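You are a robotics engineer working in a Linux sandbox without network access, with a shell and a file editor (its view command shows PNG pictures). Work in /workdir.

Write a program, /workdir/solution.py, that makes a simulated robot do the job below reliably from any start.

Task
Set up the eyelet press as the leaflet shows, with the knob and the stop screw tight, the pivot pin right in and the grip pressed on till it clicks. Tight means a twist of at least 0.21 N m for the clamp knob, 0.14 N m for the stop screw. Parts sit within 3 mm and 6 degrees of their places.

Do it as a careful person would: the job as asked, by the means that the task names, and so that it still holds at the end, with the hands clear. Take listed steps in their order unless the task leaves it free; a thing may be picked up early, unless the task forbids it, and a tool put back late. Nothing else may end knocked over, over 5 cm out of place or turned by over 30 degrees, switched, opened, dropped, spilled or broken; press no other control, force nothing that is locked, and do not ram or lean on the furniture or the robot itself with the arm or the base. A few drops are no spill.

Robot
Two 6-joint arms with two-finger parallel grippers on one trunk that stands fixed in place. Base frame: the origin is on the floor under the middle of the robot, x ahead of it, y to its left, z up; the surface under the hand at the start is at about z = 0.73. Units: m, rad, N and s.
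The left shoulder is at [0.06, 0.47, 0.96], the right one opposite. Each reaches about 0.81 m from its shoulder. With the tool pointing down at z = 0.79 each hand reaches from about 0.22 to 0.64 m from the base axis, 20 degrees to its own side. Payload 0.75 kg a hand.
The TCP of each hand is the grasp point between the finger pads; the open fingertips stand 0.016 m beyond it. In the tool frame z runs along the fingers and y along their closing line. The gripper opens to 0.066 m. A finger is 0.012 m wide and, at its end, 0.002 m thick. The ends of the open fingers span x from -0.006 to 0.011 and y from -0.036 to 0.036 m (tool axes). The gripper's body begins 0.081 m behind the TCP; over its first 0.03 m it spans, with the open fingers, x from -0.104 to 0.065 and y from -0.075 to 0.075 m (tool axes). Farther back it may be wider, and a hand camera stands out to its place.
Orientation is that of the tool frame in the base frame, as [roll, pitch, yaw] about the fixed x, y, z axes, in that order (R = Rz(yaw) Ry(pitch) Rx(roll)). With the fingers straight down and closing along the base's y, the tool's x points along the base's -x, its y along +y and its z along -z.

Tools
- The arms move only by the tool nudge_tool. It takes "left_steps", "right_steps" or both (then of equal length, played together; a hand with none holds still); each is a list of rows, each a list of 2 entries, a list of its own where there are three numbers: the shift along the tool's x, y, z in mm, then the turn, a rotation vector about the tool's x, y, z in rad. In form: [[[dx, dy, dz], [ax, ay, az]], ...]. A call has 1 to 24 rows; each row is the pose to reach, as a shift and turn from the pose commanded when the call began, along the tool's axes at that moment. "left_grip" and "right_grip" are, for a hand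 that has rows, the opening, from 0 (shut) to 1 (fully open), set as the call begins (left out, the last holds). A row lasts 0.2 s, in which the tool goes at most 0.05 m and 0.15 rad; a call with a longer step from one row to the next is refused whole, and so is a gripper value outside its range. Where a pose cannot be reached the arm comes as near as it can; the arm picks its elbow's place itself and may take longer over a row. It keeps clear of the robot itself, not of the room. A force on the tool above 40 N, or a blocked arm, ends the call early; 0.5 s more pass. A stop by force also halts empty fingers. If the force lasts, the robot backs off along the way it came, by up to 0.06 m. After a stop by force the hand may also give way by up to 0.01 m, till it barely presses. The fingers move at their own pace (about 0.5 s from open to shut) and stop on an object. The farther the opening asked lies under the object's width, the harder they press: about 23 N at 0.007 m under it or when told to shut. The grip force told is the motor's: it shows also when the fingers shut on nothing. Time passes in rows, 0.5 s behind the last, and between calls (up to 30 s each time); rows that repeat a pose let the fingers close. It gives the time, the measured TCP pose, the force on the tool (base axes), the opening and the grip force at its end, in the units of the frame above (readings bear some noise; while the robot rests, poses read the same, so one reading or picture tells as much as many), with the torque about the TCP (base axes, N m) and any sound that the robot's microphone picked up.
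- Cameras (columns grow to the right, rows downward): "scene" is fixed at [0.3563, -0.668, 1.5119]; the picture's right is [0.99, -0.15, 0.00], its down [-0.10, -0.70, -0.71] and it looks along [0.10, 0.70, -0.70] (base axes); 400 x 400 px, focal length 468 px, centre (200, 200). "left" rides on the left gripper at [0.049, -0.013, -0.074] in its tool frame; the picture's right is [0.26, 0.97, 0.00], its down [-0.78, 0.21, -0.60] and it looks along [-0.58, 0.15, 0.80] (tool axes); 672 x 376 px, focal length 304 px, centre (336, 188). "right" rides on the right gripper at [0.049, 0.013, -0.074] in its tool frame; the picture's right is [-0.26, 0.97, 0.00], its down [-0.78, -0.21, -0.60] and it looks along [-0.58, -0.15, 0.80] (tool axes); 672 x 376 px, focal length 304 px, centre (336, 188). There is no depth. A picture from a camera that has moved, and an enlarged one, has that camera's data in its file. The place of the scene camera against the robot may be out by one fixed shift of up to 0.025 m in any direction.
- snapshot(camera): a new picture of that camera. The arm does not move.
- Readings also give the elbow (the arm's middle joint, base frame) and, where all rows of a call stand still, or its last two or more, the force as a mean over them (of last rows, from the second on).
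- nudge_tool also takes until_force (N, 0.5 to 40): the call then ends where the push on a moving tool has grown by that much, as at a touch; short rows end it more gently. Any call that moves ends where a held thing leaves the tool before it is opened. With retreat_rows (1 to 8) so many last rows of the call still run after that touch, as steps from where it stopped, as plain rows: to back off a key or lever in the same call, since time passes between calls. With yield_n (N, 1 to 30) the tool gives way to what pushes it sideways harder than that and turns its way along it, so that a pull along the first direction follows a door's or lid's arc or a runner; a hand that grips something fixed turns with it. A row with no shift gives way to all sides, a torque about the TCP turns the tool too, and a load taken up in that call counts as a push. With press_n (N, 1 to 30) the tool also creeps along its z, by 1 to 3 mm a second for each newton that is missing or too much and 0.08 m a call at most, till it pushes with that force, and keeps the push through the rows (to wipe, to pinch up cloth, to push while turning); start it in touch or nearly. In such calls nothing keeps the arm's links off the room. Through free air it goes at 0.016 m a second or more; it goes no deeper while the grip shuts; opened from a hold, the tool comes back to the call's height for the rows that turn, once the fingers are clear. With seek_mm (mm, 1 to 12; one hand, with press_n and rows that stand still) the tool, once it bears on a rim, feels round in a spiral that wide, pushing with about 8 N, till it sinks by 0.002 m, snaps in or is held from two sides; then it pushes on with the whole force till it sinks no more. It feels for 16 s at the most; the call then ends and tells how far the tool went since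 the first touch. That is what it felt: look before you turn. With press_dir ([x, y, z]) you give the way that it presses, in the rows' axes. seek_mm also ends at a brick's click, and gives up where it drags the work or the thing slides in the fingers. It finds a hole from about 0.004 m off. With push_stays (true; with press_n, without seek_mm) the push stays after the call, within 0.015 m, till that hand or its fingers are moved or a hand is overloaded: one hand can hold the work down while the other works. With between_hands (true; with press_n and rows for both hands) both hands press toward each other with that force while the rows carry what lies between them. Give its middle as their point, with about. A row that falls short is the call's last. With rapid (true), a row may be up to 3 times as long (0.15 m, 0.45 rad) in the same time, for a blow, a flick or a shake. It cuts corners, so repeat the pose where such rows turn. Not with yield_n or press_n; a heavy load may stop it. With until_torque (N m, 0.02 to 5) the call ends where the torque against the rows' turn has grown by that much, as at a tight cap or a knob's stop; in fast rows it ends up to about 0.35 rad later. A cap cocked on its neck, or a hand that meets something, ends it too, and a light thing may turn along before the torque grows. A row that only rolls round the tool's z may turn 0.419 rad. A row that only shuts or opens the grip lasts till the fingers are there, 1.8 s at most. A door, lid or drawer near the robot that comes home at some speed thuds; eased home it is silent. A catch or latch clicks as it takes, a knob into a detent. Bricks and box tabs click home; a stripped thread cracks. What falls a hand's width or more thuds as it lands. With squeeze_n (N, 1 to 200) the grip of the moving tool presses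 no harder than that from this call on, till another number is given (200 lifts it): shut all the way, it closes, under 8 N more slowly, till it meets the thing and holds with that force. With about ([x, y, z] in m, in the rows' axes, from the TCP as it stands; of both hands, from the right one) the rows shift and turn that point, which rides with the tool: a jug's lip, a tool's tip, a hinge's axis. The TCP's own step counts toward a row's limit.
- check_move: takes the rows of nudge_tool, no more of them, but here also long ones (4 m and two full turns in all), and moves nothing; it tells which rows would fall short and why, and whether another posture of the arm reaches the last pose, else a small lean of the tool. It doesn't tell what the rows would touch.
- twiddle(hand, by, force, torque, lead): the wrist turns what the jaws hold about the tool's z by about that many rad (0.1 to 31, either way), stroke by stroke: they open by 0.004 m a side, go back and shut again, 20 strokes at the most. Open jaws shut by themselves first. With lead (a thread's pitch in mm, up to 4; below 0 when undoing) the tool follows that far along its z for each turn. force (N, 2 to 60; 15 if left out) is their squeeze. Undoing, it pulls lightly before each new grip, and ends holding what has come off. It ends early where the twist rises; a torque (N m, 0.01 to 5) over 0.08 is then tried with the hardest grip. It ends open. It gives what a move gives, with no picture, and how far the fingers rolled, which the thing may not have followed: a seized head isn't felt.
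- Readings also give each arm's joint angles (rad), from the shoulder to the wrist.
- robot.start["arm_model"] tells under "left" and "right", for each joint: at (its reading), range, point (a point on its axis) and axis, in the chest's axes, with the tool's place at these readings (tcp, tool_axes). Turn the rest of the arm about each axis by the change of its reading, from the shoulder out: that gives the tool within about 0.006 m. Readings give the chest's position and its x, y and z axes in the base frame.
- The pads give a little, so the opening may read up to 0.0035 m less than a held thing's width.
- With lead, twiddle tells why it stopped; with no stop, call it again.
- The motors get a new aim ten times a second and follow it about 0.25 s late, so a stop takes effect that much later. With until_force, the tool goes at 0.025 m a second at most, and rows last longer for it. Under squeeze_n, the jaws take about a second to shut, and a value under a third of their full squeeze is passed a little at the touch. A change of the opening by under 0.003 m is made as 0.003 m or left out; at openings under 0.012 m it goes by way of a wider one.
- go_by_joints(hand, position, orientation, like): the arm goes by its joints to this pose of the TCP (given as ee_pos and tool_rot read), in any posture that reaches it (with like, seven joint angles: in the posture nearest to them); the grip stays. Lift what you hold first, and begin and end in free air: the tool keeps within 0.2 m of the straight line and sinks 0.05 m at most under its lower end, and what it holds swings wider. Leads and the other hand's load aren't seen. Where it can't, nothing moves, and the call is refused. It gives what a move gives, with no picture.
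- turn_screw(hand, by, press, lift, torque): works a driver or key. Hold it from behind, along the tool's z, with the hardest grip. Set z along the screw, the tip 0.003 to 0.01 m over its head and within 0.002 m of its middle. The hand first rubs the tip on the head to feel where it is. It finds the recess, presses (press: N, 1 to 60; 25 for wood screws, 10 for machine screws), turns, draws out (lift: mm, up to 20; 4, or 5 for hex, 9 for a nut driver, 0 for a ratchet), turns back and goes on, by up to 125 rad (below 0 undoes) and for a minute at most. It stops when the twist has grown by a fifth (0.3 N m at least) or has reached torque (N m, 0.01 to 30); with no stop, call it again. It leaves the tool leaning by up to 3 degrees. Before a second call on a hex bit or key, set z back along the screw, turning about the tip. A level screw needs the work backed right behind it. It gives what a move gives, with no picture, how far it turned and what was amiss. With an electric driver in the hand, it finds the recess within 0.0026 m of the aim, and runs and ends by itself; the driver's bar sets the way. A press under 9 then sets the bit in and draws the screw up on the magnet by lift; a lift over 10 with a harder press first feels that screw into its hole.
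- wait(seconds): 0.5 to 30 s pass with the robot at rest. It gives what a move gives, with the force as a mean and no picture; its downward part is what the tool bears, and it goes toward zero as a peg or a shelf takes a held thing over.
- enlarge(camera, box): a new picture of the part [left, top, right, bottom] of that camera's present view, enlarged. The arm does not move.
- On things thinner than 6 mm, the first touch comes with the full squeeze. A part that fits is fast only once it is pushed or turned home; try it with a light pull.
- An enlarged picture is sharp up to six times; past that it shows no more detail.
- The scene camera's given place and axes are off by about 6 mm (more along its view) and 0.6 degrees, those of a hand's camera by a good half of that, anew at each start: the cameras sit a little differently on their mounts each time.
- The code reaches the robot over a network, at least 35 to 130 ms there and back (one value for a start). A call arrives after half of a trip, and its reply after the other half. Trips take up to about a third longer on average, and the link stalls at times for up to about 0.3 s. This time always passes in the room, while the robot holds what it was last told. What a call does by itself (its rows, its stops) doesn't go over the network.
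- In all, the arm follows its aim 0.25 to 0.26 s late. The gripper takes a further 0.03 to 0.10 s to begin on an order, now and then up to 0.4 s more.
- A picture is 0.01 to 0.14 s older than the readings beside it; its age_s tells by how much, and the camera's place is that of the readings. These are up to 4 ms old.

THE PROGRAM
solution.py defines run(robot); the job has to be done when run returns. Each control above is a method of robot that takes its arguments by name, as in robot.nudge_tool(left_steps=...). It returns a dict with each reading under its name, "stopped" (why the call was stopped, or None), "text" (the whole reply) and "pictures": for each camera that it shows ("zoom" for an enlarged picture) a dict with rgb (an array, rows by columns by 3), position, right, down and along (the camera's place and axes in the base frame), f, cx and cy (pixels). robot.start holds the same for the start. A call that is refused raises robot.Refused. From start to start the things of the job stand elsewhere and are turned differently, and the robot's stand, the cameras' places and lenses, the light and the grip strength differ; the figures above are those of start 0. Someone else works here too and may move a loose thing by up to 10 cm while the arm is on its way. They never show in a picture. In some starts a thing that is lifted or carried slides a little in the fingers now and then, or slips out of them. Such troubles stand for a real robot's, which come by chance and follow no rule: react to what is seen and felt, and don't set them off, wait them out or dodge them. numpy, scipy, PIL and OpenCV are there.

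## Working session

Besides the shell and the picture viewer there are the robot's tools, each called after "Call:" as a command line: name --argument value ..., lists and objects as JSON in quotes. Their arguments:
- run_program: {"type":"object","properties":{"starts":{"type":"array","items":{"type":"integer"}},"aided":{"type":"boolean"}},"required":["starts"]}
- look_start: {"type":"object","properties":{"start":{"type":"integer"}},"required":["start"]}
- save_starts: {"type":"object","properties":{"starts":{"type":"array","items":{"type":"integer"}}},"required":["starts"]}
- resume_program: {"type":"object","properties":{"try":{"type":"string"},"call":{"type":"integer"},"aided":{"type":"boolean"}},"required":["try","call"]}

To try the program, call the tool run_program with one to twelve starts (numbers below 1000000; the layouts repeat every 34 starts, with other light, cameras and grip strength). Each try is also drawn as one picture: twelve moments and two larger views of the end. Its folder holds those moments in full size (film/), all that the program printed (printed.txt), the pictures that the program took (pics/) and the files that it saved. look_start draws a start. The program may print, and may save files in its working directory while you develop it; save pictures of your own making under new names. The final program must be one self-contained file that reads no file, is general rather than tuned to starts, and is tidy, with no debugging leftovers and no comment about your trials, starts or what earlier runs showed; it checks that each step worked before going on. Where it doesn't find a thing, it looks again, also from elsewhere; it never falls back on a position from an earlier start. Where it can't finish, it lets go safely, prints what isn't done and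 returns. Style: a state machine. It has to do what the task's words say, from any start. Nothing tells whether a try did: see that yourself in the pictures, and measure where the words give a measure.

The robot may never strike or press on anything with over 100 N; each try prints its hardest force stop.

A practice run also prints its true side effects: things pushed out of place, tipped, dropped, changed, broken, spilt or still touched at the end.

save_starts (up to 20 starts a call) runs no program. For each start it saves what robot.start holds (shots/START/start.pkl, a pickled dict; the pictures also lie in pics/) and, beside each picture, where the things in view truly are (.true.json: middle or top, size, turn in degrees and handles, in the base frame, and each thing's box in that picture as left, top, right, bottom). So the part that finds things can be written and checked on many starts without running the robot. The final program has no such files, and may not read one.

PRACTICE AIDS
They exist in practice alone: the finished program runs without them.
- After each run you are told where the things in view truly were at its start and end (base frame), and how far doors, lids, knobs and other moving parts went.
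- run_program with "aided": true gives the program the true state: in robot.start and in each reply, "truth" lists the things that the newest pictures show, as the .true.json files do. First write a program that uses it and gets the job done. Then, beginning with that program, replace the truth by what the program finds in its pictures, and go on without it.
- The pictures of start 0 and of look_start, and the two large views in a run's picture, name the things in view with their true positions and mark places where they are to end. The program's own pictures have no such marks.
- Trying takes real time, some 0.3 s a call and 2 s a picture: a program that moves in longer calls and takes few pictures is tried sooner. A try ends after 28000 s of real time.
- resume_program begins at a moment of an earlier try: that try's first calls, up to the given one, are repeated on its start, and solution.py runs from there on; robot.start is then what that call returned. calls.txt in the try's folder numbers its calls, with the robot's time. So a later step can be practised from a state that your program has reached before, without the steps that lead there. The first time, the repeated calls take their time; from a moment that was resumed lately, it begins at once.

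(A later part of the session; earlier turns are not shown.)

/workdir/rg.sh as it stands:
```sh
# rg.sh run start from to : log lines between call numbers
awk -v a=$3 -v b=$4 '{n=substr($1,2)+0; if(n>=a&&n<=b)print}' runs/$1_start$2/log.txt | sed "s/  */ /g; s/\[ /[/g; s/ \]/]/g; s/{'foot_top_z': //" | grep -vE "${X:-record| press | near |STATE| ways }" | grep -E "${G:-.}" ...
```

```bash
cd /workdir && G="STATE (re|pre|tig|unl)|PLAN|TROUBLE|seated|poke|in sight|MOVED" X="zzz" W=100 bash rg.sh 072 294 0 700 | grep -v recovering | head -70
```

```text
[309] seated shoe 0.728 239 0.728 5 [-1.86 0.34 -0.02] [-0.16 0.02 0.] 0.813
[309] seated die 0.28 458 0.28 1 [0.11 0.2 5.92] [0.73 0.71 -0.] 0.758
[315] seated shoe 0.736 278 0.736 5 [-10.27 -0.44 0.08] [0.21 0.07 -0.] 0.746
[315] seated die 0.265 414 0.265 1 [0.51 -0.51 -0.76] [0.58 -0.59 -0.] 0.926
[321] seated shoe 0.675 289 0.675 5 [-10.75 0.31 0.3] [-0.21 -0.01 0.] 0.826
[321] seated die 0.363 497 0.363 1 [-1.04 -0.78 4.43] [0.36 -2.11 0.01] 0.901
[321] TROUBLE the die is not in its seat 
[326] STATE restoring die
[332] seated shoe 0.822 250 0.822 5 [-9.83 -0.14 0.18] [-0.17 -0.05 0.] 0.479
[342] in sight knob 0
[343] in sight knob 0
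[351] STATE unloading die
[361] in sight knob 0
[362] PLAN die r c3.3+1.5 t54 | r c1.9+1.5 t20 | l c1.6+1.9 t50 | l c3.6+1.9 t50
[368] in sight die 0
[370] in sight die 0
[376] PLAN die r c1.6+0.0 t20 | l c1.6+1.9 t50 | l c3.6+1.9 t50
[386] in sight die 0
[387] PLAN die l c1.5+1.9 t50 | l c3.6+1.9 t50
[393] in sight die 0
[395] in sight die 0
[401] PLAN die l c3.5+0.0 t50
[416] STATE releasing die
[424] seated shoe 0.802 405 0.802 5 [-9.85 0.3 0.12] [-0.2 -0.04 0.] 0.744
[424] seated die 0.785 385 0.785 1 [-0.15 -0.06 0.51] [0.08 -0.19 0.] 0.914
[427] seated shoe 0.807 545 0.807 5 [-9.8 -0.06 -0.16] [-0.05 -0.06 0.] 0.797
[427] STATE pressing shoe
[436] MOVED shoe by [10. -0. 0.] tilt 0 0 since 435
[436] MOVED die by [11. -0. 0.] tilt 0 0 since 435
[436] poke 1.5 [0.35 0.06 -1.12] [-6.89 18.5 3.6]
[437] poke 3 [0.74 -0.41 0.25] [-8. 11.1 -0.6]
[440] MOVED shoe by [-10. -1. -1.] tilt 1 0 since 439
[440] MOVED die by [51.98 -63.02 -16.] tilt 1 90 since 439
[441] MOVED die by [-23.02 -44.99 0.] tilt 90 90 since 440
[446] seated shoe 0.873 389 0.873 5 [-9.52 -0.06 -0.09] [-0.03 0.04 0.] 0.686
[446] TROUBLE the shoe is not right in 
[449] seated shoe 0.861 573 0.861 5 [-9.55 -0.18 -0.22] [-0.06 -0. 0.] 0.801
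[449] STATE pressing shoe
[460] MOVED shoe by [10. -0. 3.] tilt 0 1 since 459
[460] poke 3 [-0.05 0.16 1.1] [-9.79 18.5 2.6]
[461] poke 6 [0.05 -0.03 0.69] [-16.99 20.01 6.1]
[464] MOVED shoe by [0. 0. -2.] tilt 1 0 since 463
[470] seated shoe 0.844 354 0.844 5 [0.16 0.15 0.04] [-0.18 -0.03 0.] 0.624
[470] PLAN knob l c7.4+0.5 t40 | l c2.2+0.5 t50
[472] in sight knob 0
[474] in sight knob 0
[481] PLAN knob l c2.0+0.0 t50
[536] STATE releasing knob
[541] seated shoe 0.849 300 0.849 5 [-1.49 0.1 0.41] [-0.12 0.07 0.] 0.942
[541] seated die 0.212 497 0.212 1 [-0.13 -0.38 5.02] [1.26 0.71 -0.] 0.748
[548] seated shoe 0.843 336 0.843 5 [-0.86 -0.55 -0.01] [0.21 0.04 -0.] 0.858
[548] seated die 0.203 491 0.203 1 [-0.83 0.41 4.05] [-1.33 -0.97 -0.] 0.503
[554] seated shoe 0.763 333 0.763 5 [-1.03 -0.11 -0.14] [-0.18 0.06 0.] 0.792
[554] seated die 0.187 480 0.187 1 [0.66 0.44 6.19] [-1.48 0.33 0.] 0.591
[554] TROUBLE the die is not in its seat 
[584] STATE restoring die
[590] seated shoe 0.791 558 0.791 5 [-0.79 -0.3 -0.4] [-0.03 0.02 0.] 0.809
[600] in sight knob 0.488
[601] in sight knob 0.488
[607] STATE unloading die
[616] MOVED knob by [-6. 0. 0.] tilt 90 90 since 615
[617] in sight knob 0
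[618] PLAN die r c3.1+2.7 t10 | r c1.9+2.7 t18 | l c0.9+2.0 t7 | l c7.7+2.0 t55
[622] in sight die 0
[624] in sight die 0
[630] PLAN die r c6.3+0.0 t18 | l c0.7+2.0 t7 | l c7.7+2.0 t55
[639] in sight die 0
[640] PLAN die l c0.8+2.0 t5 | l c7.7+2.0 t55
[645] in sight die 0
[647] in sight die 0
```

```bash
cd /workdir && wc -l src/*.py && grep -n "def \|^class " src/m_secure.py src/n_job.py src/i_sight.py src/j_hold.py src/k_work.py | head -150
```

```text
   148 src/a_base.py
   120 src/b_shape.py
   233 src/c_models.py
   227 src/d_vision.py
   195 src/e_plan.py
    88 src/f_calib.py
   193 src/g_arm.py
   225 src/h_find.py
   420 src/i_sight.py
   275 src/j_hold.py
   307 src/k_work.py
   304 src/l_fit.py
   151 src/m_secure.py
   298 src/n_job.py
  3184 total
src/m_secure.py:5:class Finisher(Fitter):
src/m_secure.py:8:    def shortfall(self, name):
src/m_secure.py:12:    def sway(self):
src/m_secure.py:17:    def fit_seated(self, hand, name, views, least, within=math.inf):
src/m_secure.py:45:    def measure(self, name, hand, within):
src/m_secure.py:65:    def stroke(self, sweep, height, squeeze):
src/m_secure.py:80:    def tighten(self, name):
src/m_secure.py:105:    def engage(self, stance):
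src/m_secure.py:117:    def poke(self, name, forces):
src/m_secure.py:140:    def straighten(self):
src/n_job.py:14:class Job(Finisher):
src/n_job.py:17:    def __init__(self, robot):
src/n_job.py:24:    def run(self):
src/n_job.py:39:    def calibrating(self):
src/n_job.py:52:    def missing(self):
src/n_job.py:57:    def choosing(self):
src/n_job.py:81:    def searching(self):
src/n_job.py:107:    def next_moves(self):
src/n_job.py:117:    def fetching(self):
src/n_job.py:134:    def making_room(self):
src/n_job.py:146:    def restoring(self):
src/n_job.py:160:    def unloading(self):
src/n_job.py:173:    def inserting(self):
src/n_job.py:186:    def releasing(self):
src/n_job.py:200:    def checking(self):
src/n_job.py:233:    def handing_over(self):
src/n_job.py:242:    def tightening(self):
src/n_job.py:253:    def pressing(self):
src/n_job.py:261:    def straightening(self):
src/n_job.py:266:    def recovering(self):
src/n_job.py:284:    def finishing(self):
src/i_sight.py:9:def nearer_hand(point):
src/i_sight.py:13:class Cell:
src/i_sight.py:16:    def __init__(self, robot):
src/i_sight.py:22:    def obstacles(self, without=()):
src/i_sight.py:30:    def held_points(self, hand):
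src/i_sight.py:36:    def body(self, hand):
src/i_sight.py:39:    def space(self, hand):
src/i_sight.py:43:    def withdraw(self, hand):
src/i_sight.py:56:    def fence(self):
src/i_sight.py:62:    def travel(self, hand, q, margin=0.025):
src/i_sight.py:75:    def waiting(self, hand):
src/i_sight.py:84:    def park(self, hand):
src/i_sight.py:88:    def look(self, hand, point=None, radius=0.05):
src/i_sight.py:103:    def screens(self, hand, without=()):
src/i_sight.py:110:    def vantage(self, hand, point, distance, side=EZ, firmness=3.0, without=(), room=0.035):
src/i_sight.py:129:    def visit(self, hand, *args, **options):
src/i_sight.py:139:    def measure_mount(self, hand, views):
src/i_sight.py:153:    def search_press(self, hand, view):
src/i_sight.py:167:    def sight_press(self, hand, views, rough=False):
src/i_sight.py:188:    def find_press(self, hand):
src/i_sight.py:206:    def calibrate(self, hand):
src/i_sight.py:221:    def roam(self, centre, spread_by):
src/i_sight.py:240:    def record(self, name, fit):
src/i_sight.py:261:    def credit(self, hand, name, fit, view):
src/i_sight.py:282:    def leads(self, hand, view, name):
src/i_sight.py:296:    def scan(self, hand, view, names):
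src/i_sight.py:318:    def confirm(self, name, fit, hints=()):
src/i_sight.py:344:    def survey(self, names, centre, spread_by, views=14):
src/i_sight.py:358:    def in_sight(self, hand, name):
src/i_sight.py:367:    def sharpen(self, hand, name):
src/i_sight.py:387:    def inspect(self, hand, view=None):
src/i_sight.py:394:        def refit(T, widths):
src/j_hold.py:5:class Seat:
src/j_hold.py:8:    def __init__(self, host, R, place, way, entry, rim, release=0, hands=HANDS, dip=0):
src/j_hold.py:12:    def before(self, frame, distance):
src/j_hold.py:15:    def offered(self, frame, distance):
src/j_hold.py:43:class Hold:
src/j_hold.py:49:    def __init__(self, G, width, cost=0.0, firm=False, planned=True):
src/j_hold.py:55:def holds(name):
src/j_hold.py:83:def flipped(T):
src/j_hold.py:88:def alike(name, T, step=15):
src/j_hold.py:97:def matched(name, T, like):
src/j_hold.py:106:def squared(name, G):
src/j_hold.py:112:class Place:
src/j_hold.py:119:    def __init__(self, P, exits, hands=HANDS, slant=0.1, seated=False, goal=False, settles=None, rival=None, rolls=(0,), turn=0):
src/j_hold.py:124:class Stance:
src/j_hold.py:127:    def __init__(self, hand, hold, T, place, roll=0.0):
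src/j_hold.py:133:    def screwed(self, angle):
src/j_hold.py:137:    def passage(self, space, shifts, width):
src/j_hold.py:149:    def blinded(self, space, name):
src/j_hold.py:155:    def check(self, space):
src/j_hold.py:177:def cheapest_chain(name, places, spaces, held=None):
src/j_hold.py:220:def best_sweep(name, P, spaces):
src/j_hold.py:238:def best_poke(name, P, spaces):
src/j_hold.py:253:def best_grasp(name, P, exits, spaces):
src/j_hold.py:259:def best_rake(name, P, shift, spaces):
src/k_work.py:17:class Handler(Cell):
src/k_work.py:20:    def __init__(self, robot):
src/k_work.py:25:    def holder(self, name):
src/k_work.py:28:    def frame(self, name):
src/k_work.py:35:    def ground(self):
src/k_work.py:43:    def stations(self, name, count, goal, drop):
src/k_work.py:50:        def room(P):
src/k_work.py:75:    def spaces(self, name, *without):
src/k_work.py:81:    def way_back(self, name):
src/k_work.py:87:    def resting_place(self, name):
src/k_work.py:97:    def plan(self, name, aside=False, without=(), drop=0.0):
src/k_work.py:120:    def plan_past_others(self, name):
src/k_work.py:128:        def clearance(other):
src/k_work.py:145:    def make_room(self, name):
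src/k_work.py:152:    def aimed(self, name, stance):
src/k_work.py:159:    def forget(self, name):
src/k_work.py:163:    def refresh(self, hand, name):
src/k_work.py:176:    def view_afresh(self, hand, name):
src/k_work.py:181:    def approach(self, hand, T, out, opening):
src/k_work.py:189:    def rake(self, name):
src/k_work.py:221:    def seize(self, name, stance):
src/k_work.py:254:    def take(self, name, stance):
src/k_work.py:264:    def check_grip(self, hand):
src/k_work.py:270:    def check_held(self, hand, view=None):
src/k_work.py:276:    def let_go(self, stance):
src/k_work.py:285:    def carried(self, hand, P, like):
src/k_work.py:290:    def put(self, stance):
```

```bash
cd /workdir && cat src/n_job.py
```

```text
# ------------------------------------------------------------------- the job

# The forces with which a part is pushed home while it is held, and afterwards with the fingertips.
PUSHES = {"shoe": (3,), "pin": (4, 7, 10), "grip": (8, 11, 14)}
POKES = {"shoe": (1.5, 3), "pin": (2, 5, 9), "grip": range(4, 35, 3)}
# The part that, once fitted, keeps another from being taken out.
LOCKS = {"shoe": "knob", "die": "ram", "spring": "ram", "ram": "lever"}
# The job is given up after so many troubles with one part, or so many stops by force.
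PATIENCE, MOST_KNOCKS = 22, 15


class Job(Finisher):
    """The state machine: each state does one step and gives the state that follows."""

    def __init__(self, robot):
        super().__init__(robot)
        self.part, self.moving, self.hand = "shoe", None, "left"
        self.secured, self.checked, self.unseen, self.unfelt, self.unwanted = set(), set(), set(), set(), set()
        self.calibrated, self.reviewed = False, False
        self.searches, self.repeats, self.troubles = (collections.Counter() for _ in range(3))

    def run(self):
        state, last = self.calibrating, None
        while state:
            note("STATE", state.__name__, self.part)
            try:
                state = state()
            except Exception as trouble:
                if str(trouble) != last:
                    print("Trouble while fitting the", self.part + ":", (last := str(trouble))[:80])
                note("TROUBLE", trouble, "" if isinstance(trouble, Trouble) else traceback.format_exc())
                self.troubles[self.part] += 1
                state = self.recovering
            if state and (self.troubles[self.part] > PATIENCE or sum(arm.knocks for arm in self.arms.values()) > MOST_KNOCKS):
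                state = self.finishing

    def calibrating(self):
        views = []
        for arm in self.arms.values():
            arm.reset()
        for hand in HANDS:
            self.park(OTHER[hand])
            self.find_press(hand)
            self.things = dict.fromkeys(("clutter", "backdrop"), self.calibration.press)
            views += self.calibrate(hand)
        self.things["leaflet"] = leaflet_pose(views, self.calibration.press)
        self.calibrated = True
        return self.choosing

    def missing(self):
        """The things that are to be looked for: all for a while, and the part that is due until it is found."""
        return [name for name in BOARDS[::-1] + tuple(SEATS) if name not in self.things and not self.holder(name)
                and (self.searches[name] < 2 or name in (self.part, MATES.get(self.part)))]

    def choosing(self):
        """Goes through the parts in the leaflet's order, and at the end checks them all once more."""
        due = [name for name in SEATS if name not in self.checked]
        if not due and not self.reviewed:
            self.checked, self.reviewed = set(), True
            return self.choosing
        if not due:
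            return self.finishing
        self.part = "pin" if self.steadying else due[0]
        jolted = "knob" in self.placed - self.secured and "die" not in self.placed and ("die" in self.things or self.searches["die"])
        if jolted and not self.held and self.repeats["knob"] < 4:
            return self.restoring
        if self.part in self.placed:
            return self.checking
        if self.missing():
            self.unwanted = set(SEATS)
        self.unwanted = {name for name in self.unwanted if self.holder(name)}
        if self.unwanted:
            return self.unloading
        if self.missing():
            return self.searching
        self.things.pop("clutter", None)
        return self.fetching

    def searching(self):
        """Looks for what is missing; a part that got lost may also have dropped back to where it was, or into its seat."""
        names = self.missing()
        name = names[0]
        names = [name] if name in BOARDS else names
        if name in self.last_seen:
            places = [self.last_seen[name]] + [stance.place.P for part, stance in self.pickups.items() if part == name]
            places += [self.things[board] @ T for part, (board, T) in STOWED.items() if part == name and board in self.things]
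            hole = self.frame("die") @ SEATS["die"].T
            if not any(self.confirm(name, Fit(T), cocked(hole) * (name == "die" and norm(gap(hole, T)[0]) < 0.02)) for T in places[:2]):
                self.survey(names, middle(name, places[0]), 0.07 * (1 + self.searches[name]))
        else:
            centre = apply(self.calibration.press, (-0.05, -0.25 if name == "rest" else 0.24, 0))
            self.survey(names, centre, 0.17 * (1 + self.searches[name]))
        for sought in names:
            self.searches[sought] = 0 if sought in self.things else self.searches[sought] + 1
        if name in self.things:
            if name in TWISTS and self.way_back(name) is not None and self.things[name][2, 2] > 0.995:
                self.placed.add(name)
            return self.choosing
        self.troubles[self.part] += 2 * (name in (self.part, MATES.get(self.part)))
        if name == self.part != "lever" and name in self.last_seen:
            self.things[name] = self.frame(name) @ SEATS[name].T
            self.placed.add(name)
        raise Trouble("the " + name + " was not found")

    def next_moves(self):
        """The part to handle now and its stances. The pin has to be in hand before the lever goes to its seat."""
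        if self.part != "lever":
            return self.plan_past_others(self.part)
        if self.holder("pin"):
            chain = self.plan("pin")
            return self.plan_past_others("lever") if len(chain) == 1 else ("pin", chain)
        name, chain = self.plan_past_others("lever")
        return self.plan_past_others("pin") if name == "lever" and 0 < len(chain) < 3 else (name, chain)

    def fetching(self):
        """Makes the next move toward holding the part that is due before its seat."""
        self.moving, chain = self.next_moves()
        note("PLAN", self.moving, " | ".join("%s c%.1f+%.1f t%.0f" % (s.hand[0], s.cost, s.hold.cost, math.acos(min(1, -s.T[2, 2])) / DEG) for s in chain))
        if not chain:
            return self.making_room
        self.hand, self.stances[self.moving] = chain[0].hand, chain[0]
        if chain[0].place.seated:
            return self.inserting
        if self.holder(self.moving):
            self.put(chain[0])
        else:
            self.troubles[self.part] += 0.25
            self.take(self.moving, chain[0])
            self.unwanted = set() if chain[-1].place.seated else {self.moving}
        return self.choosing

    def making_room(self):
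        """Eases the way for a part that cannot be handled, by gentle means first; a mate then books its stance before the other."""
        name = self.moving
        if self.impasses[name] > 1 and not self.held and self.rake(name):
            self.troubles[self.part] += 2
            return self.choosing
        self.unwanted, self.booked = set(SEATS), {}
        self.make_room(name)
        if name in MATES:
            self.plan(name)
        raise Trouble("there is no way to handle the " + name)

    def restoring(self):
        """Takes out a knob that has jolted the die from its seat; a shoe that it knocked back is pushed home once the die is in again."""
        self.repeats["knob"] += 1
        self.things["knob"] = SEATS["knob"].before(self.frame("knob"), THREAD)
        self.measure("shoe", self.hand, math.inf)
        self.checked, self.secured = self.checked | {"shoe"}, self.secured | {"shoe"}
        self.placed.remove("knob")
        self.forget("knob")
        if self.confirm("knob", Fit(SEATS["knob"].before(self.frame("knob"), THREAD))) and (chain := self.plan("knob", aside=True)):
            self.moving, self.unwanted = "knob", {"knob"}
            self.take("knob", chain[0])
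            return self.unloading
        return self.choosing

    def unloading(self):
        """Lays a held part on a clear spot of the bench, or else puts it back where it was; the ram would roll if it were dropped."""
        self.steadying, self.moving = None, max(self.unwanted)
        hand = self.holder(self.moving)
        self.withdraw(hand)
        for drop in (0,) if self.moving == "ram" else (0, 0.003, 0.008):
            if chain := self.plan(self.moving, aside=True, drop=drop):
                break
            self.impasses[self.moving] += 1
        self.check_grip(hand)
        self.put(chain[0] if chain else self.pickups[self.moving])
        return self.choosing

    def inserting(self):
        """Moves the part into its seat; one that has shifted in the fingers gets a new plan."""
        try:
            self.stances[self.part] = self.insert(self.stances[self.part])
        except Shifted:
            note("TROUBLE shifted")
            self.troubles[self.part] += 1
            return self.choosing
        if self.part != "lever":
            return self.releasing
        self.steadying = self.hand
        return self.choosing

    def releasing(self):
        """Pushes the part home, if it is one that is pushed, and lets go of it."""
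        arm, stance = self.arms[self.hand], self.stances[self.part]
        for force in () if self.part == "shoe" and self.release(stance) > STARTED / 2 else PUSHES.get(self.part, ()):
            if arm.clicked() or self.part == "pin" and self.misfit(self.hand)[0] < 0.0008:
                break
            if self.push(stance, 0, force):
                break
        self.placed.add(self.part)
        self.secured = self.secured | {self.part} if arm.clicked() and self.part == "grip" else self.secured - {self.part}
        self.let_go(stance)
        self.checked -= {"die"} if self.part == "knob" else set()
        return self.choosing

    def checking(self):
        """Looks whether the part sits as it should, and decides what it still needs."""
        name = self.part
        self.unseen.discard(name)
        locked = LOCKS.get(name) in self.placed
        if not self.measure(name, self.hand, 0.0022 if locked else math.inf):
            if locked or name in self.secured - {"shoe", "pin"} or self.reviewed and name == "lever":
                self.checked.add(name)
                self.unseen.add(name)
                return self.choosing
            undone = {name, "pin", "grip"} if name == "lever" else {name}
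            self.placed, self.checked = self.placed - undone, self.checked - undone
            self.forget(name)
            raise Trouble("the " + name + " is not in its seat")
        if self.steadying and self.shortfall(name) < 0.014:
            return self.handing_over
        if name not in self.secured:
            if name in TWISTS:
                return self.tightening
            if name == "grip" or name in POKES and self.shortfall(name) > 0.0007:
                return self.pressing
        if self.shortfall(name) > (0.0014 if name in (*TWISTS, "pin") else 0.0022):
            self.secured.discard(name)
            self.placed -= {name} - set(TWISTS) - set(POKES)
            raise Trouble("the " + name + " is not right in")
        if name == "grip" and norm(self.sway()) > 0.0013 + 0.0003 * self.repeats["lever"] ** 2:
            return self.straightening
        self.checked.add(name)
        if name == "die" and "knob" not in self.placed and self.shortfall("shoe") > 0.0007:
            self.checked.remove("shoe")
            self.secured.discard("shoe")
        return self.choosing

    def handing_over(self):
        """Leaves the lever to the pin, unless the pin has gone under it and lifted it."""
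        self.inspect(self.steadying)
        if norm(self.misfit(self.steadying)[1]) > 0.007:
            self.placed.remove("pin")
            raise Trouble("the pin has missed the lever's eye")
        self.part, self.hand, self.steadying = "lever", self.steadying, None
        return self.releasing

    def tightening(self):
        """Tightens a thread, and once more if the joints' friction hid the twist the first time."""
        if self.tighten(self.part):
            self.unfelt.discard(self.part)
        elif self.part not in self.unfelt:
            self.unfelt.add(self.part)
            return self.checking
        self.secured |= {self.part, SEATS[self.part].host}
        self.checked -= {"die"} if self.part == "knob" else set()
        return self.checking

    def pressing(self):
        """Presses the part home with the fingertips, harder each time that it has to be done again."""
        self.repeats[self.part] += 1
        if not self.poke(self.part, np.minimum(np.multiply(POKES[self.part], self.repeats[self.part]), 34)) and self.part == "grip":
            raise Trouble("the grip has not clicked")
        self.secured.add(self.part)
        return self.checking

    def straightening(self):
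        self.repeats["lever"] += 1
        self.straighten()
        return self.checking

    def recovering(self):
        """Finds out what the hands still hold and gets them clear; the part that gave trouble will be taken up afresh."""
        for hand, (name, _) in list(self.held.items()):
            self.arms[hand].grip(0)
            if self.arms[hand].width < EMPTY:
                self.things[name] = self.arms[hand].tool() @ self.held.pop(hand)[1]
                if name == self.at_seat != "lever":
                    self.placed.add(name)
                else:
                    self.forget(name)
        if self.steadying and not (self.holder("lever") and "pin" in self.placed):
            self.steadying, self.unwanted = None, set(MATES)
        self.unwanted.add(self.moving)
        self.checked -= {"die", "spring"} if self.part == "ram" else {SEATS[self.part].host} - self.secured
        for hand in set(HANDS) - {self.steadying}:
            self.withdraw(hand)
        return self.choosing if self.calibrated else self.calibrating

    def finishing(self):
        """Lays down what the hands still hold, takes them clear of the press and reports."""
        self.steadying = None
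        for hand in HANDS * 2:
            try:
                if hand in self.held:
                    self.unwanted = {self.held[hand][0]}
                    self.unloading()
                self.park(hand)
            except Exception as trouble:
                print("The", hand, "hand was held up on its way clear:", trouble)
                self.held.pop(hand, None)
                self.arms[hand].opening = OPEN
        due = [name for name in SEATS if name not in self.checked - self.unseen - self.unfelt]
        print("Not fitted, or not confirmed: " + ", ".join(due) if due else "The press is set up.")
```

```bash
cd /workdir && cat src/m_secure.py && sed -n 13,102p src/i_sight.py && sed -n 176,307p src/k_work.py
```

```text
# ------------------------------------------------------ checking and securing

class Finisher(Fitter):
    """Checks parts that are in their seats, and drives them home."""

    def shortfall(self, name):
        """How far a part in its seat still has to go."""
        return (SEATS[name].T[:3, 3] - apply(inv(self.frame(name)), self.things[name][:3, 3])) @ SEATS[name].way

    def sway(self):
        """The shift that would bring the grip to the middle of the lever's sideways play."""
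        press = self.calibration.press
        return -press[:3, 0] * middle("grip", inv(press) @ self.things["grip"])[0]

    def fit_seated(self, hand, name, views, least, within=math.inf):
        """Fits a part on the line of its way in; tells whether it is there, straight and within so much of its seat."""
        shape, seat, frame, others = SHAPES[name], SEATS[name], self.frame(name), self.screens(hand, [name])
        turn = (0.005, 0.005, 0.015) if name == "shoe" else (0.03, 0.03, 0.6 if name in SPINS else 0.03)
        prior = spread(0.0003 if name == "lever" else 0.0008 + 0.004 * np.abs(seat.way), turn, frame[:3, :3])
        rough = [view.crop(middle(name, frame @ seat.T), shape.radius + 0.025, 2200) for view in views[1::2]]
        distances = (0, 0.003, 0.006, 0.009, self.shortfall(name))
        starts = [spun(seat.before(frame, d), a * DEG) for d in distances if d < within for a in SPINS.get(name, (0,))]
        if name == "lever":
            starts = [turned(starts[0], EZ * a * DEG, starts[0][:3, 3]) for a in (0, -2, 2)]
        fits = []
        for batch in (starts, [seat.before(frame, d * MM) for d in range(13, 50, 4) if name == "shoe" and d * MM < within]):
            fits += [(fit_edges(shape, T, rough, prior, others, (4, 3, 2), most=300), T) for T in batch]
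            fits.sort(key=lambda pair: -pair[0].support)
            if fits[0][0].support > 0.8:
                break
        fits = [(fit_edges(shape, fit.T, views, prior, others, (3, 2, 1.3), T), T) for fit, T in fits[:5 if name == "shoe" else 1]]
        fit, start = max(fits, key=lambda pair: pair[0].support)
        off = gap(frame @ seat.T, fit.T)[0] @ frame[:3, :3]
        astray = max(norm(np.cross(off, seat.way)), off @ seat.way)
        straight = astray < 0.003 and norm(swing(start[:3, 2], fit.T[:3, 2])) < 6 * DEG
        there = merit(fit) > least and straight and -off @ seat.way < within
        note("seated", name, merit(fit), fit.count, max(f.support for f, _ in fits[:5]), len(fits), off / MM, swing(start[:3, 2], fit.T[:3, 2]) / DEG, colour_share(name, fit.T, views[-1], self.neutral[hand]))
        show("seated_" + name, views[-1], [(shape, fit.T)], others)
        if there:
            self.things[name] = fit.T
        return there

    def measure(self, name, hand, within):
        """Sees a part and the press in the same pictures, from other sides if need be; tells whether it is in its seat.

        How the lever and its grip are swung shows only from above.
        """
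        seat, radius = SEATS[name], SHAPES[name].radius
        place = self.frame(name) @ seat.T
        spot = apply(place, {"shoe": (-0.05, 0, 0.012), "grip": -EZ * 0.01}.get(name, EZ * PINCHES[name][0][0] * MM))
        for eye in [eye for eye in (hand, OTHER[hand], hand) if eye != self.steadying]:
            views = []
            self.park(OTHER[eye])
            for side in [EZ] * (name in ("lever", "grip")) + [self.broadside(eye, name, spot)]:
                if self.visit(eye, spot, 0.18 + radius / 2, side + self.rng.normal(size=3) * 0.1, without=SEATS, room=0.025):
                    pair = [self.look(eye), self.look(eye, middle(name, place), radius + 0.025)]
                    views += pair if self.sight_press(eye, pair) else []
            framed = views and (seat.host == "press" or self.fit_seated(eye, seat.host, views, 0.4))
            if framed and self.fit_seated(eye, name, views, 0.54, within):
                return True
        return False

    def stroke(self, sweep, height, squeeze):
        """Grips a head, turns it through a sweep, opens and turns back; tells the turns made and the twist felt at their end."""
        hand, arm = sweep[0].hand, self.arms[sweep[0].hand]
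        path = arm.postures([shifted(stance.T, EZ * height) for stance in sweep])
        arm.opening = 0
        stopped = arm.follow(path[1:], pace=1, free=False, push=-EZ, squeeze_n=squeeze)
        reached = int(np.argmin([norm(q - arm.angles()) for q in path]))
        twist = (arm.reply[hand + "_torque"] + np.cross(gap(sweep[0].place.P, arm.tool())[0], arm.reply[hand + "_ft_force"]))[2]
        note("stroke", height / MM, reached, len(path) - 1, arm.width / MM, twist, arm.reply[hand + "_torque"][2], arm.reply[hand + "_ft_force"])
        if abs(arm.width - sweep[0].hold.width) > 0.005:
            raise Trouble("the fingers missed the head that they were to turn")
        arm.opening = sweep[0].opening
        arm.follow(path[max(reached - 1, 0)::-1], pace=1, squeeze_n=200)
        return reached / (len(path) - 1) * (len(sweep) - 1) * NOTCH / 360, math.inf if stopped else twist

    def tighten(self, name):
        """Runs a thread down with a grip that slips before it strips; tells whether the twist grew by as much as is asked."""
        sweep = best_sweep(name, self.calibration.press @ SEATS[name].T, self.spaces(name))
        if not sweep:
            raise Trouble("there is no way to turn the " + name)
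        hand, arm, height = sweep[0].hand, self.arms[sweep[0].hand], self.shortfall(name)
        height = THREAD if height > THREAD - 0.002 else height
        T = shifted(sweep[0].T, EZ * height)
        sweep[0].opening = sweep[0].hold.width + 0.012
        self.approach(hand, T, -T[:3, 2] * 0.04, sweep[0].opening)
        self.sight_press(hand, [self.look(hand)])
        arm.settle(T, PINCH, 0.001)
        loose, felt = [0.1], 0
        while height > (-0.3 if felt > 1 else -1.5) * PITCH:
            turns, twist = self.stroke(sweep, max(height, 0), 22 if height > PITCH else 30)
            height -= max(turns, 0.05) * PITCH
            if height > PITCH:
                loose.append(twist)
            else:
                felt += twist - np.median(loose) > TWISTS[name]
            if twist == math.inf and height < 0.3 * PITCH:
                break
        self.withdraw(hand)
        return felt > 0

    def engage(self, stance):
        """Brings shut fingertips right behind a part that is to be pressed home, or grips it."""
        hand, arm, out = stance.hand, self.arms[stance.hand], stance.place.exits[0]
        if stance.hold.width:
            self.approach(hand, stance.T, stance.back * 0.05, stance.opening)
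            self.sight_press(hand, [self.look(hand)])
            arm.settle(stance.T, PINCH, (0.0015, 0.0006, 0.001))
            arm.grip(0)
        else:
            self.approach(hand, stance.T, out, 0)
            arm.settle(shifted(stance.T, unit(out) * 0.003), limit=0.001)

    def poke(self, name, forces):
        """Presses a part home, harder and harder; tells whether it clicked. With no room behind it, the shoe is gripped for this."""
        P, way = self.things[name], -(self.things[name] @ REARS[name])[:3, 2]
        stance = best_poke(name, P, self.spaces(name))
        if name == "shoe" and (stance is None or P[0, 3] < STAND_X + 0.215):
            stance = best_grasp(name, P, [way * self.shortfall(name)], self.spaces(name, *self.placed & {"die"}))[1] or stance
        if stance is None:
            self.make_room(name)
            return False
        self.engage(stance)
        arm, T = self.arms[stance.hand], shifted(stance.T, way * self.shortfall(name))
        aim, arm.heard = T, ""
        for force in forces:
            stopped = arm.line(aim, free=False, pace=0.003, push=way * force)
            stray = gap(arm.tool(), T)[0]
            note("poke", force, -stray @ self.calibration.press[:3, :3] / MM, np.array(arm.reply[stance.hand + "_ft_force"]) @ self.calibration.press[:3, :3])
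            if stopped or arm.clicked() or norm(stray) > 0.007:
                break
            aim = shifted(aim, stray - way * (stray @ way))
        arm.relax()
        self.withdraw(stance.hand)
        return arm.clicked()

    def straighten(self):
        """Swings the lever straight by shutting the fingers lightly round the place where the grip belongs."""
        stance = best_grasp("grip", shifted(self.things["grip"], self.sway()), [], self.spaces("grip"))[1]
        if stance is None:
            raise Trouble("there is no way to straighten the lever")
        hand, arm, T = stance.hand, self.arms[stance.hand], stance.T
        self.approach(hand, T, stance.back * 0.05, 0.05)
        self.sight_press(hand, [self.look(hand)])
        arm.settle(T, PINCH, (0.0007, 0.002, 0.001))
        note("straighten", self.sway() @ self.calibration.press[:3, :3] / MM, (inv(T) @ arm.tool())[:3, 3] / MM, T[2, 1])
        arm.grip(0, 10)
        self.withdraw(hand)
class Cell:
    """The two arms, and what is known about the things before them."""

    def __init__(self, robot):
        self.robot, self.calibration = robot, Calibration()
        self.things, self.certainty, self.held, self.neutral, self.arms = {}, {}, {}, {}, {}
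        self.arms.update({hand: Arm(robot, hand, self.calibration, self.held, self.arms) for hand in HANDS})
        self.rng, self.dead_ends, self.steadying, self.way_out = np.random.default_rng(0), [], None, {}

    def obstacles(self, without=()):
        known = dict(self.things)
        if self.calibration.press is None:
            known["unknown"] = pose(None, MIDDLE)
        else:
            known["press"] = self.calibration.press
        return [(SHAPES[name], T) for name, T in known.items() if name not in without]

    def held_points(self, hand):
        if hand not in self.held:
            return None
        name, T = self.held[hand]
        return apply(T, SHAPES[name].P[::len(SHAPES[name].P) // 120])

    def body(self, hand):
        return body_balls(hand, self.arms[hand].angles(), self.arms[hand].width, self.held_points(hand))

    def space(self, hand):
        width = self.arms[hand].width if hand in self.held else max(self.arms[hand].width, self.arms[hand].opening)
        return Space(hand, self.obstacles(), width, self.held_points(hand), self.body(OTHER[hand]))

    def withdraw(self, hand):
        """Goes out of a tight spot in a straight line, as far as the arm can, with the fingers open unless they carry a part."""
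        if hand in self.way_out:
            arm, (T, shift, opening) = self.arms[hand], self.way_out.pop(hand)
            if hand not in self.held and arm.told < opening:
                arm.relax()
                arm.grip(opening)
            left = norm(shift) - gap(T, arm.tool())[0] @ unit(shift)
            for length in np.arange(left, 0.004, -0.01):
                with contextlib.suppress(Trouble):
                    arm.line(shifted(arm.tool(), unit(shift) * length), pace=0.01, free=False)
                    return

    def fence(self):
        """Lines beyond which a part that slips would land on the stand, against the leaflet or off the workplace."""
        press, leaflet = self.calibration.press, self.things["leaflet"]
        edges = [(UPRIGHT, -EX, -STAND_X - 0.07), (leaflet, EX, -0.07), (press, EY, 0.42), (press, -EY, 0.32)]
        return [np.r_[(T[:3, :3] @ way)[:2], way @ inv(T)[:3, 3] - reach] for T, way, reach in edges]

    def travel(self, hand, q, margin=0.025):
        """Takes an arm to a posture through free space, more slowly with a part in hand; fingers that lack room open only there."""
        arm, opening = self.arms[hand], self.arms[hand].opening
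        self.withdraw(hand)
        if opening > arm.told and self.space(hand).room(arm.angles()) < 0.004:
            arm.opening = arm.told
        path = None if q is None else self.space(hand).route(arm.angles(), q, margin, self.fence() if hand in self.held else ())
        if path is None:
            raise Trouble("the " + hand + " arm finds no free way")
        arm.follow(path, 0.02 if hand in self.held else 0.035)
        if opening > arm.opening:
            arm.grip(opening)

    def waiting(self, hand):
        """A posture out of the other arm's way; a hand that carries something stays low over the bench."""
        for z, x in itertools.product((0.08, 0.12, 0.18) * (hand in self.held), (-0.08, -0.02, -0.14)):
            spot = apply(self.calibration.press, (x, -0.27 * SIDE[hand], z))
            q = inverse(hand, pose(tool_axes(heading(spot - SHOULDER[hand]), 0.15), spot))
            if comfortable(q) and self.space(hand).room(q) > 0.025:
                return q
        return PARKED

    def park(self, hand):
        if hand != self.steadying and norm(self.arms[hand].angles() - self.waiting(hand)) > 0.2:
            self.travel(hand, self.waiting(hand))

    def look(self, hand, point=None, radius=0.05):
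        """A picture from a hand's camera, enlarged round a point if one is given."""
        arm = self.arms[hand]
        if point is None:
            picture = self.robot.snapshot(camera=hand)["pictures"][hand]
        else:
            lens = self.robot.start["pictures"][hand]
            size, c = np.array(lens["rgb"].shape[1::-1]), apply(inv(arm.camera()), point)
            depth = max(c[2], 0.02)
            span = np.rint(size * np.clip(2 * radius * lens["f"] / depth / size[1], 1 / 6, 1))
            corner = np.clip(np.rint(np.array([lens["cx"], lens["cy"]]) + lens["f"] * c[:2] / depth - span / 2), 0, size - span)
            picture = self.robot.enlarge(camera=hand, box=np.r_[corner, corner + span].astype(int).tolist())["pictures"]["zoom"]
        arm.read_camera(picture)
        return View(picture, arm.camera(), [(jaws_shape(arm.width), inv(self.calibration.mount[hand]))])

    def view_afresh(self, hand, name):
        if name == "lever" or not self.in_sight(hand, name):
            self.visit(hand, middle(name, self.things[name]), 0.17 + SHAPES[name].radius, without=[name])
        self.refresh(hand, name)

    def approach(self, hand, T, out, opening):
        """Clears the other hand away and brings this one, so far open, to where a straight line leads in to the pose T."""
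        self.park(OTHER[hand])
        self.withdraw(hand)
        self.arms[hand].opening = opening
        self.travel(hand, inverse(hand, shifted(T, out)))
        self.way_out[hand] = (T, out, opening)

    def rake(self, name):
        """Pushes a part along the bench with shut fingertips if only so it can be gripped; tells whether it did.

        The spot that it is pushed to should serve even if it turns on the way.
        """
        P, spaces, others, options = self.things[name], self.spaces(name), self.obstacles([name]), []
        if lowest(name, P) > BENCH_Z + 0.005 or best_grasp(name, P, [LIFT], spaces)[1]:
            return False
        for length, angle in itertools.product((0.022, 0.045, 0.08), range(0, 360, 30)):
            shift = rot(EZ * angle * DEG) @ EX * length
            swept = np.vstack([apply(P, SHAPES[name].P[::20]) + shift * share for share in (0.25, 0.5, 0.75, 1)])
            end = apply(inv(self.calibration.press), middle(name, P) + shift)
            if on_workplace(end) and end[0] > -0.22 and min(s.distance(apply(inv(T), swept)).min() for s, T in others) > 0.002:
                ends = [shifted(turned(P, EZ * turn * DEG, middle(name, P)), shift) for turn in (0, -40, 40)]
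                costs = [best_grasp(name, T, [LIFT], spaces)[0] for T in ends]
                if min(costs) < math.inf and (stance := best_rake(name, P, shift, spaces)):
                    note("rake option", length, angle, np.array(costs), stance.cost)
                    options.append((-np.minimum(costs, 80).mean() / 2 - stance.cost - 40 * length, stance))
        for stance in best_of(options, 1):
            hand, arm, stroke, out = stance.hand, self.arms[stance.hand], stance.place.exits[0], -stance.T[:3, 2] * 0.035
            end = shifted(stance.T, stroke - unit(stroke) * RAKE_RUN_UP)
            note("rake", hand, stance.cost, stroke / MM, stance.T[:3, 2], stance.T[:3, 1])
            self.approach(hand, stance.T, out, 0)
            arm.settle(stance.T, FINGERTIP, (0.002, 0.002, 0.001))
            arm.line(shifted(stance.T, stroke), end, free=False, pace=0.002)
            self.way_out[hand] = (end, out, 0)
            self.things[name] = shifted(P, stroke - unit(stroke) * RAKE_RUN_UP / 2)
            self.certainty.pop(name, None)
            self.withdraw(hand)
            self.view_afresh(hand, name)
        return bool(options)

    def seize(self, name, stance):
        """Comes to a part in two stages, looking at each, and grips it; gives the tool's pose."""
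        hand, arm, T = stance.hand, self.arms[stance.hand], stance.T
        self.park(OTHER[hand])
        self.withdraw(hand)
        arm.opening = OPEN
        if name == "lever":
            self.view_afresh(hand, name)
            self.aimed(name, stance)
        self.travel(hand, inverse(hand, shifted(T, stance.back * 0.06)))
        self.way_out[hand] = (T, stance.back * 0.06, stance.opening)
        for distance in (0.024, 0):
            if self.in_sight(hand, name):
                self.refresh(hand, name)
            T = self.aimed(name, stance)
            arm.opening = stance.opening
            arm.line(shifted(T, stance.back * (distance + 0.002)))
        arm.settle(T, PINCH, (0.0015, 0.0015, 0.001))
        note("at part", (inv(T) @ arm.tool())[:3, 3] / MM)
        before = inv(arm.tool()) @ spun(self.things[name], stance.roll)
        arm.grip(0)
        note("gripped", name, arm.width / MM, arm.reply[hand + "_finger_force"])
        if abs(arm.width - stance.hold.width) > 0.005:
            raise Trouble("the fingers missed the " + name)
        if name == "lever" and abs(arm.width - stance.hold.width) > 0.0022:
            self.things[name] = spun(self.things[name], 90 * DEG)
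            raise Trouble("the lever's width shows that it lies on another side")
        self.held[hand] = (name, shifted(before, EY * (middle(name, stance.hold.G) - middle(name, before))[1]))
        self.pickups[name] = Stance(hand, stance.hold, T, Place(self.things.pop(name), stance.place.exits))
        self.pickups[name].opening, self.pickups[name].back = stance.opening, stance.back
        del self.way_out[hand]
        return T

    def take(self, name, stance):
        """Lifts a part, turning it first if it stands in a thread; if it has to be taken again, another hold will be preferred."""
        stance.hold.cost += 1.5
        T = turned(self.seize(name, stance), -EZ * stance.place.turn, stance.place.P[:3, 3])
        if stance.place.turn:
            self.arms[stance.hand].line(T, free=False)
        self.way_out[stance.hand] = (T, stance.place.exits[0], stance.opening)
        self.withdraw(stance.hand)
        self.check_held(stance.hand)

    def check_grip(self, hand):
        """Makes sure, by an arm's last readings, that neither hand has lost its part."""
        for holder, (name, _) in self.held.items():
            if self.arms[hand].reply[holder + "_grip_width"] < EMPTY:
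                raise Trouble("the " + name + " has slipped out")

    def check_held(self, hand, view=None):
        """Makes sure that a part is still in the fingers, and measures how it sits there."""
        self.check_grip(hand)
        if not self.inspect(hand, view):
            raise Trouble("the " + self.held[hand][0] + " is not made out in the fingers")

    def let_go(self, stance):
        """Opens the fingers and draws the hand away."""
        arm, (name, G) = self.arms[stance.hand], self.held.pop(stance.hand)
        self.things[name] = arm.tool() @ G
        self.certainty.pop(name, None)
        self.way_out[stance.hand] = (arm.tool(), stance.back * 0.06, stance.opening)
        self.park(OTHER[stance.hand])
        self.withdraw(stance.hand)

    def carried(self, hand, P, like):
        """The tool's pose, near like, that gives the held part the pose P."""
        name, G = self.held[hand]
        return matched(name, P, like @ G) @ inv(G)

    def put(self, stance):
        """Lays the held part on the bench, and lets go as well if it meets the bench early."""
        hand, arm, P = stance.hand, self.arms[stance.hand], stance.T @ stance.hold.G
        name = self.held[hand][0]
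        self.park(OTHER[hand])
        self.travel(hand, inverse(hand, shifted(stance.T, stance.place.exits[-1])))
        self.check_grip(hand)
        self.inspect(hand)
        T = self.carried(hand, P, stance.T)
        T = T if comfortable(inverse(hand, T), -0.07) else stance.T
        self.way_out[hand] = (T, LIFT, stance.opening)
        descent = arm.postures([shifted(T, EZ * 0.004)], arm.angles())
        with contextlib.suppress(Trouble):
            arm.follow(descent, 0.008)
            arm.line(shifted(T, -EZ * 0.0005), pace=0.003, free=False)
        self.let_go(stance)
        self.things[name] = matched(name, stance.place.settles.P, self.things[name])
        self.view_afresh(hand, name)
```

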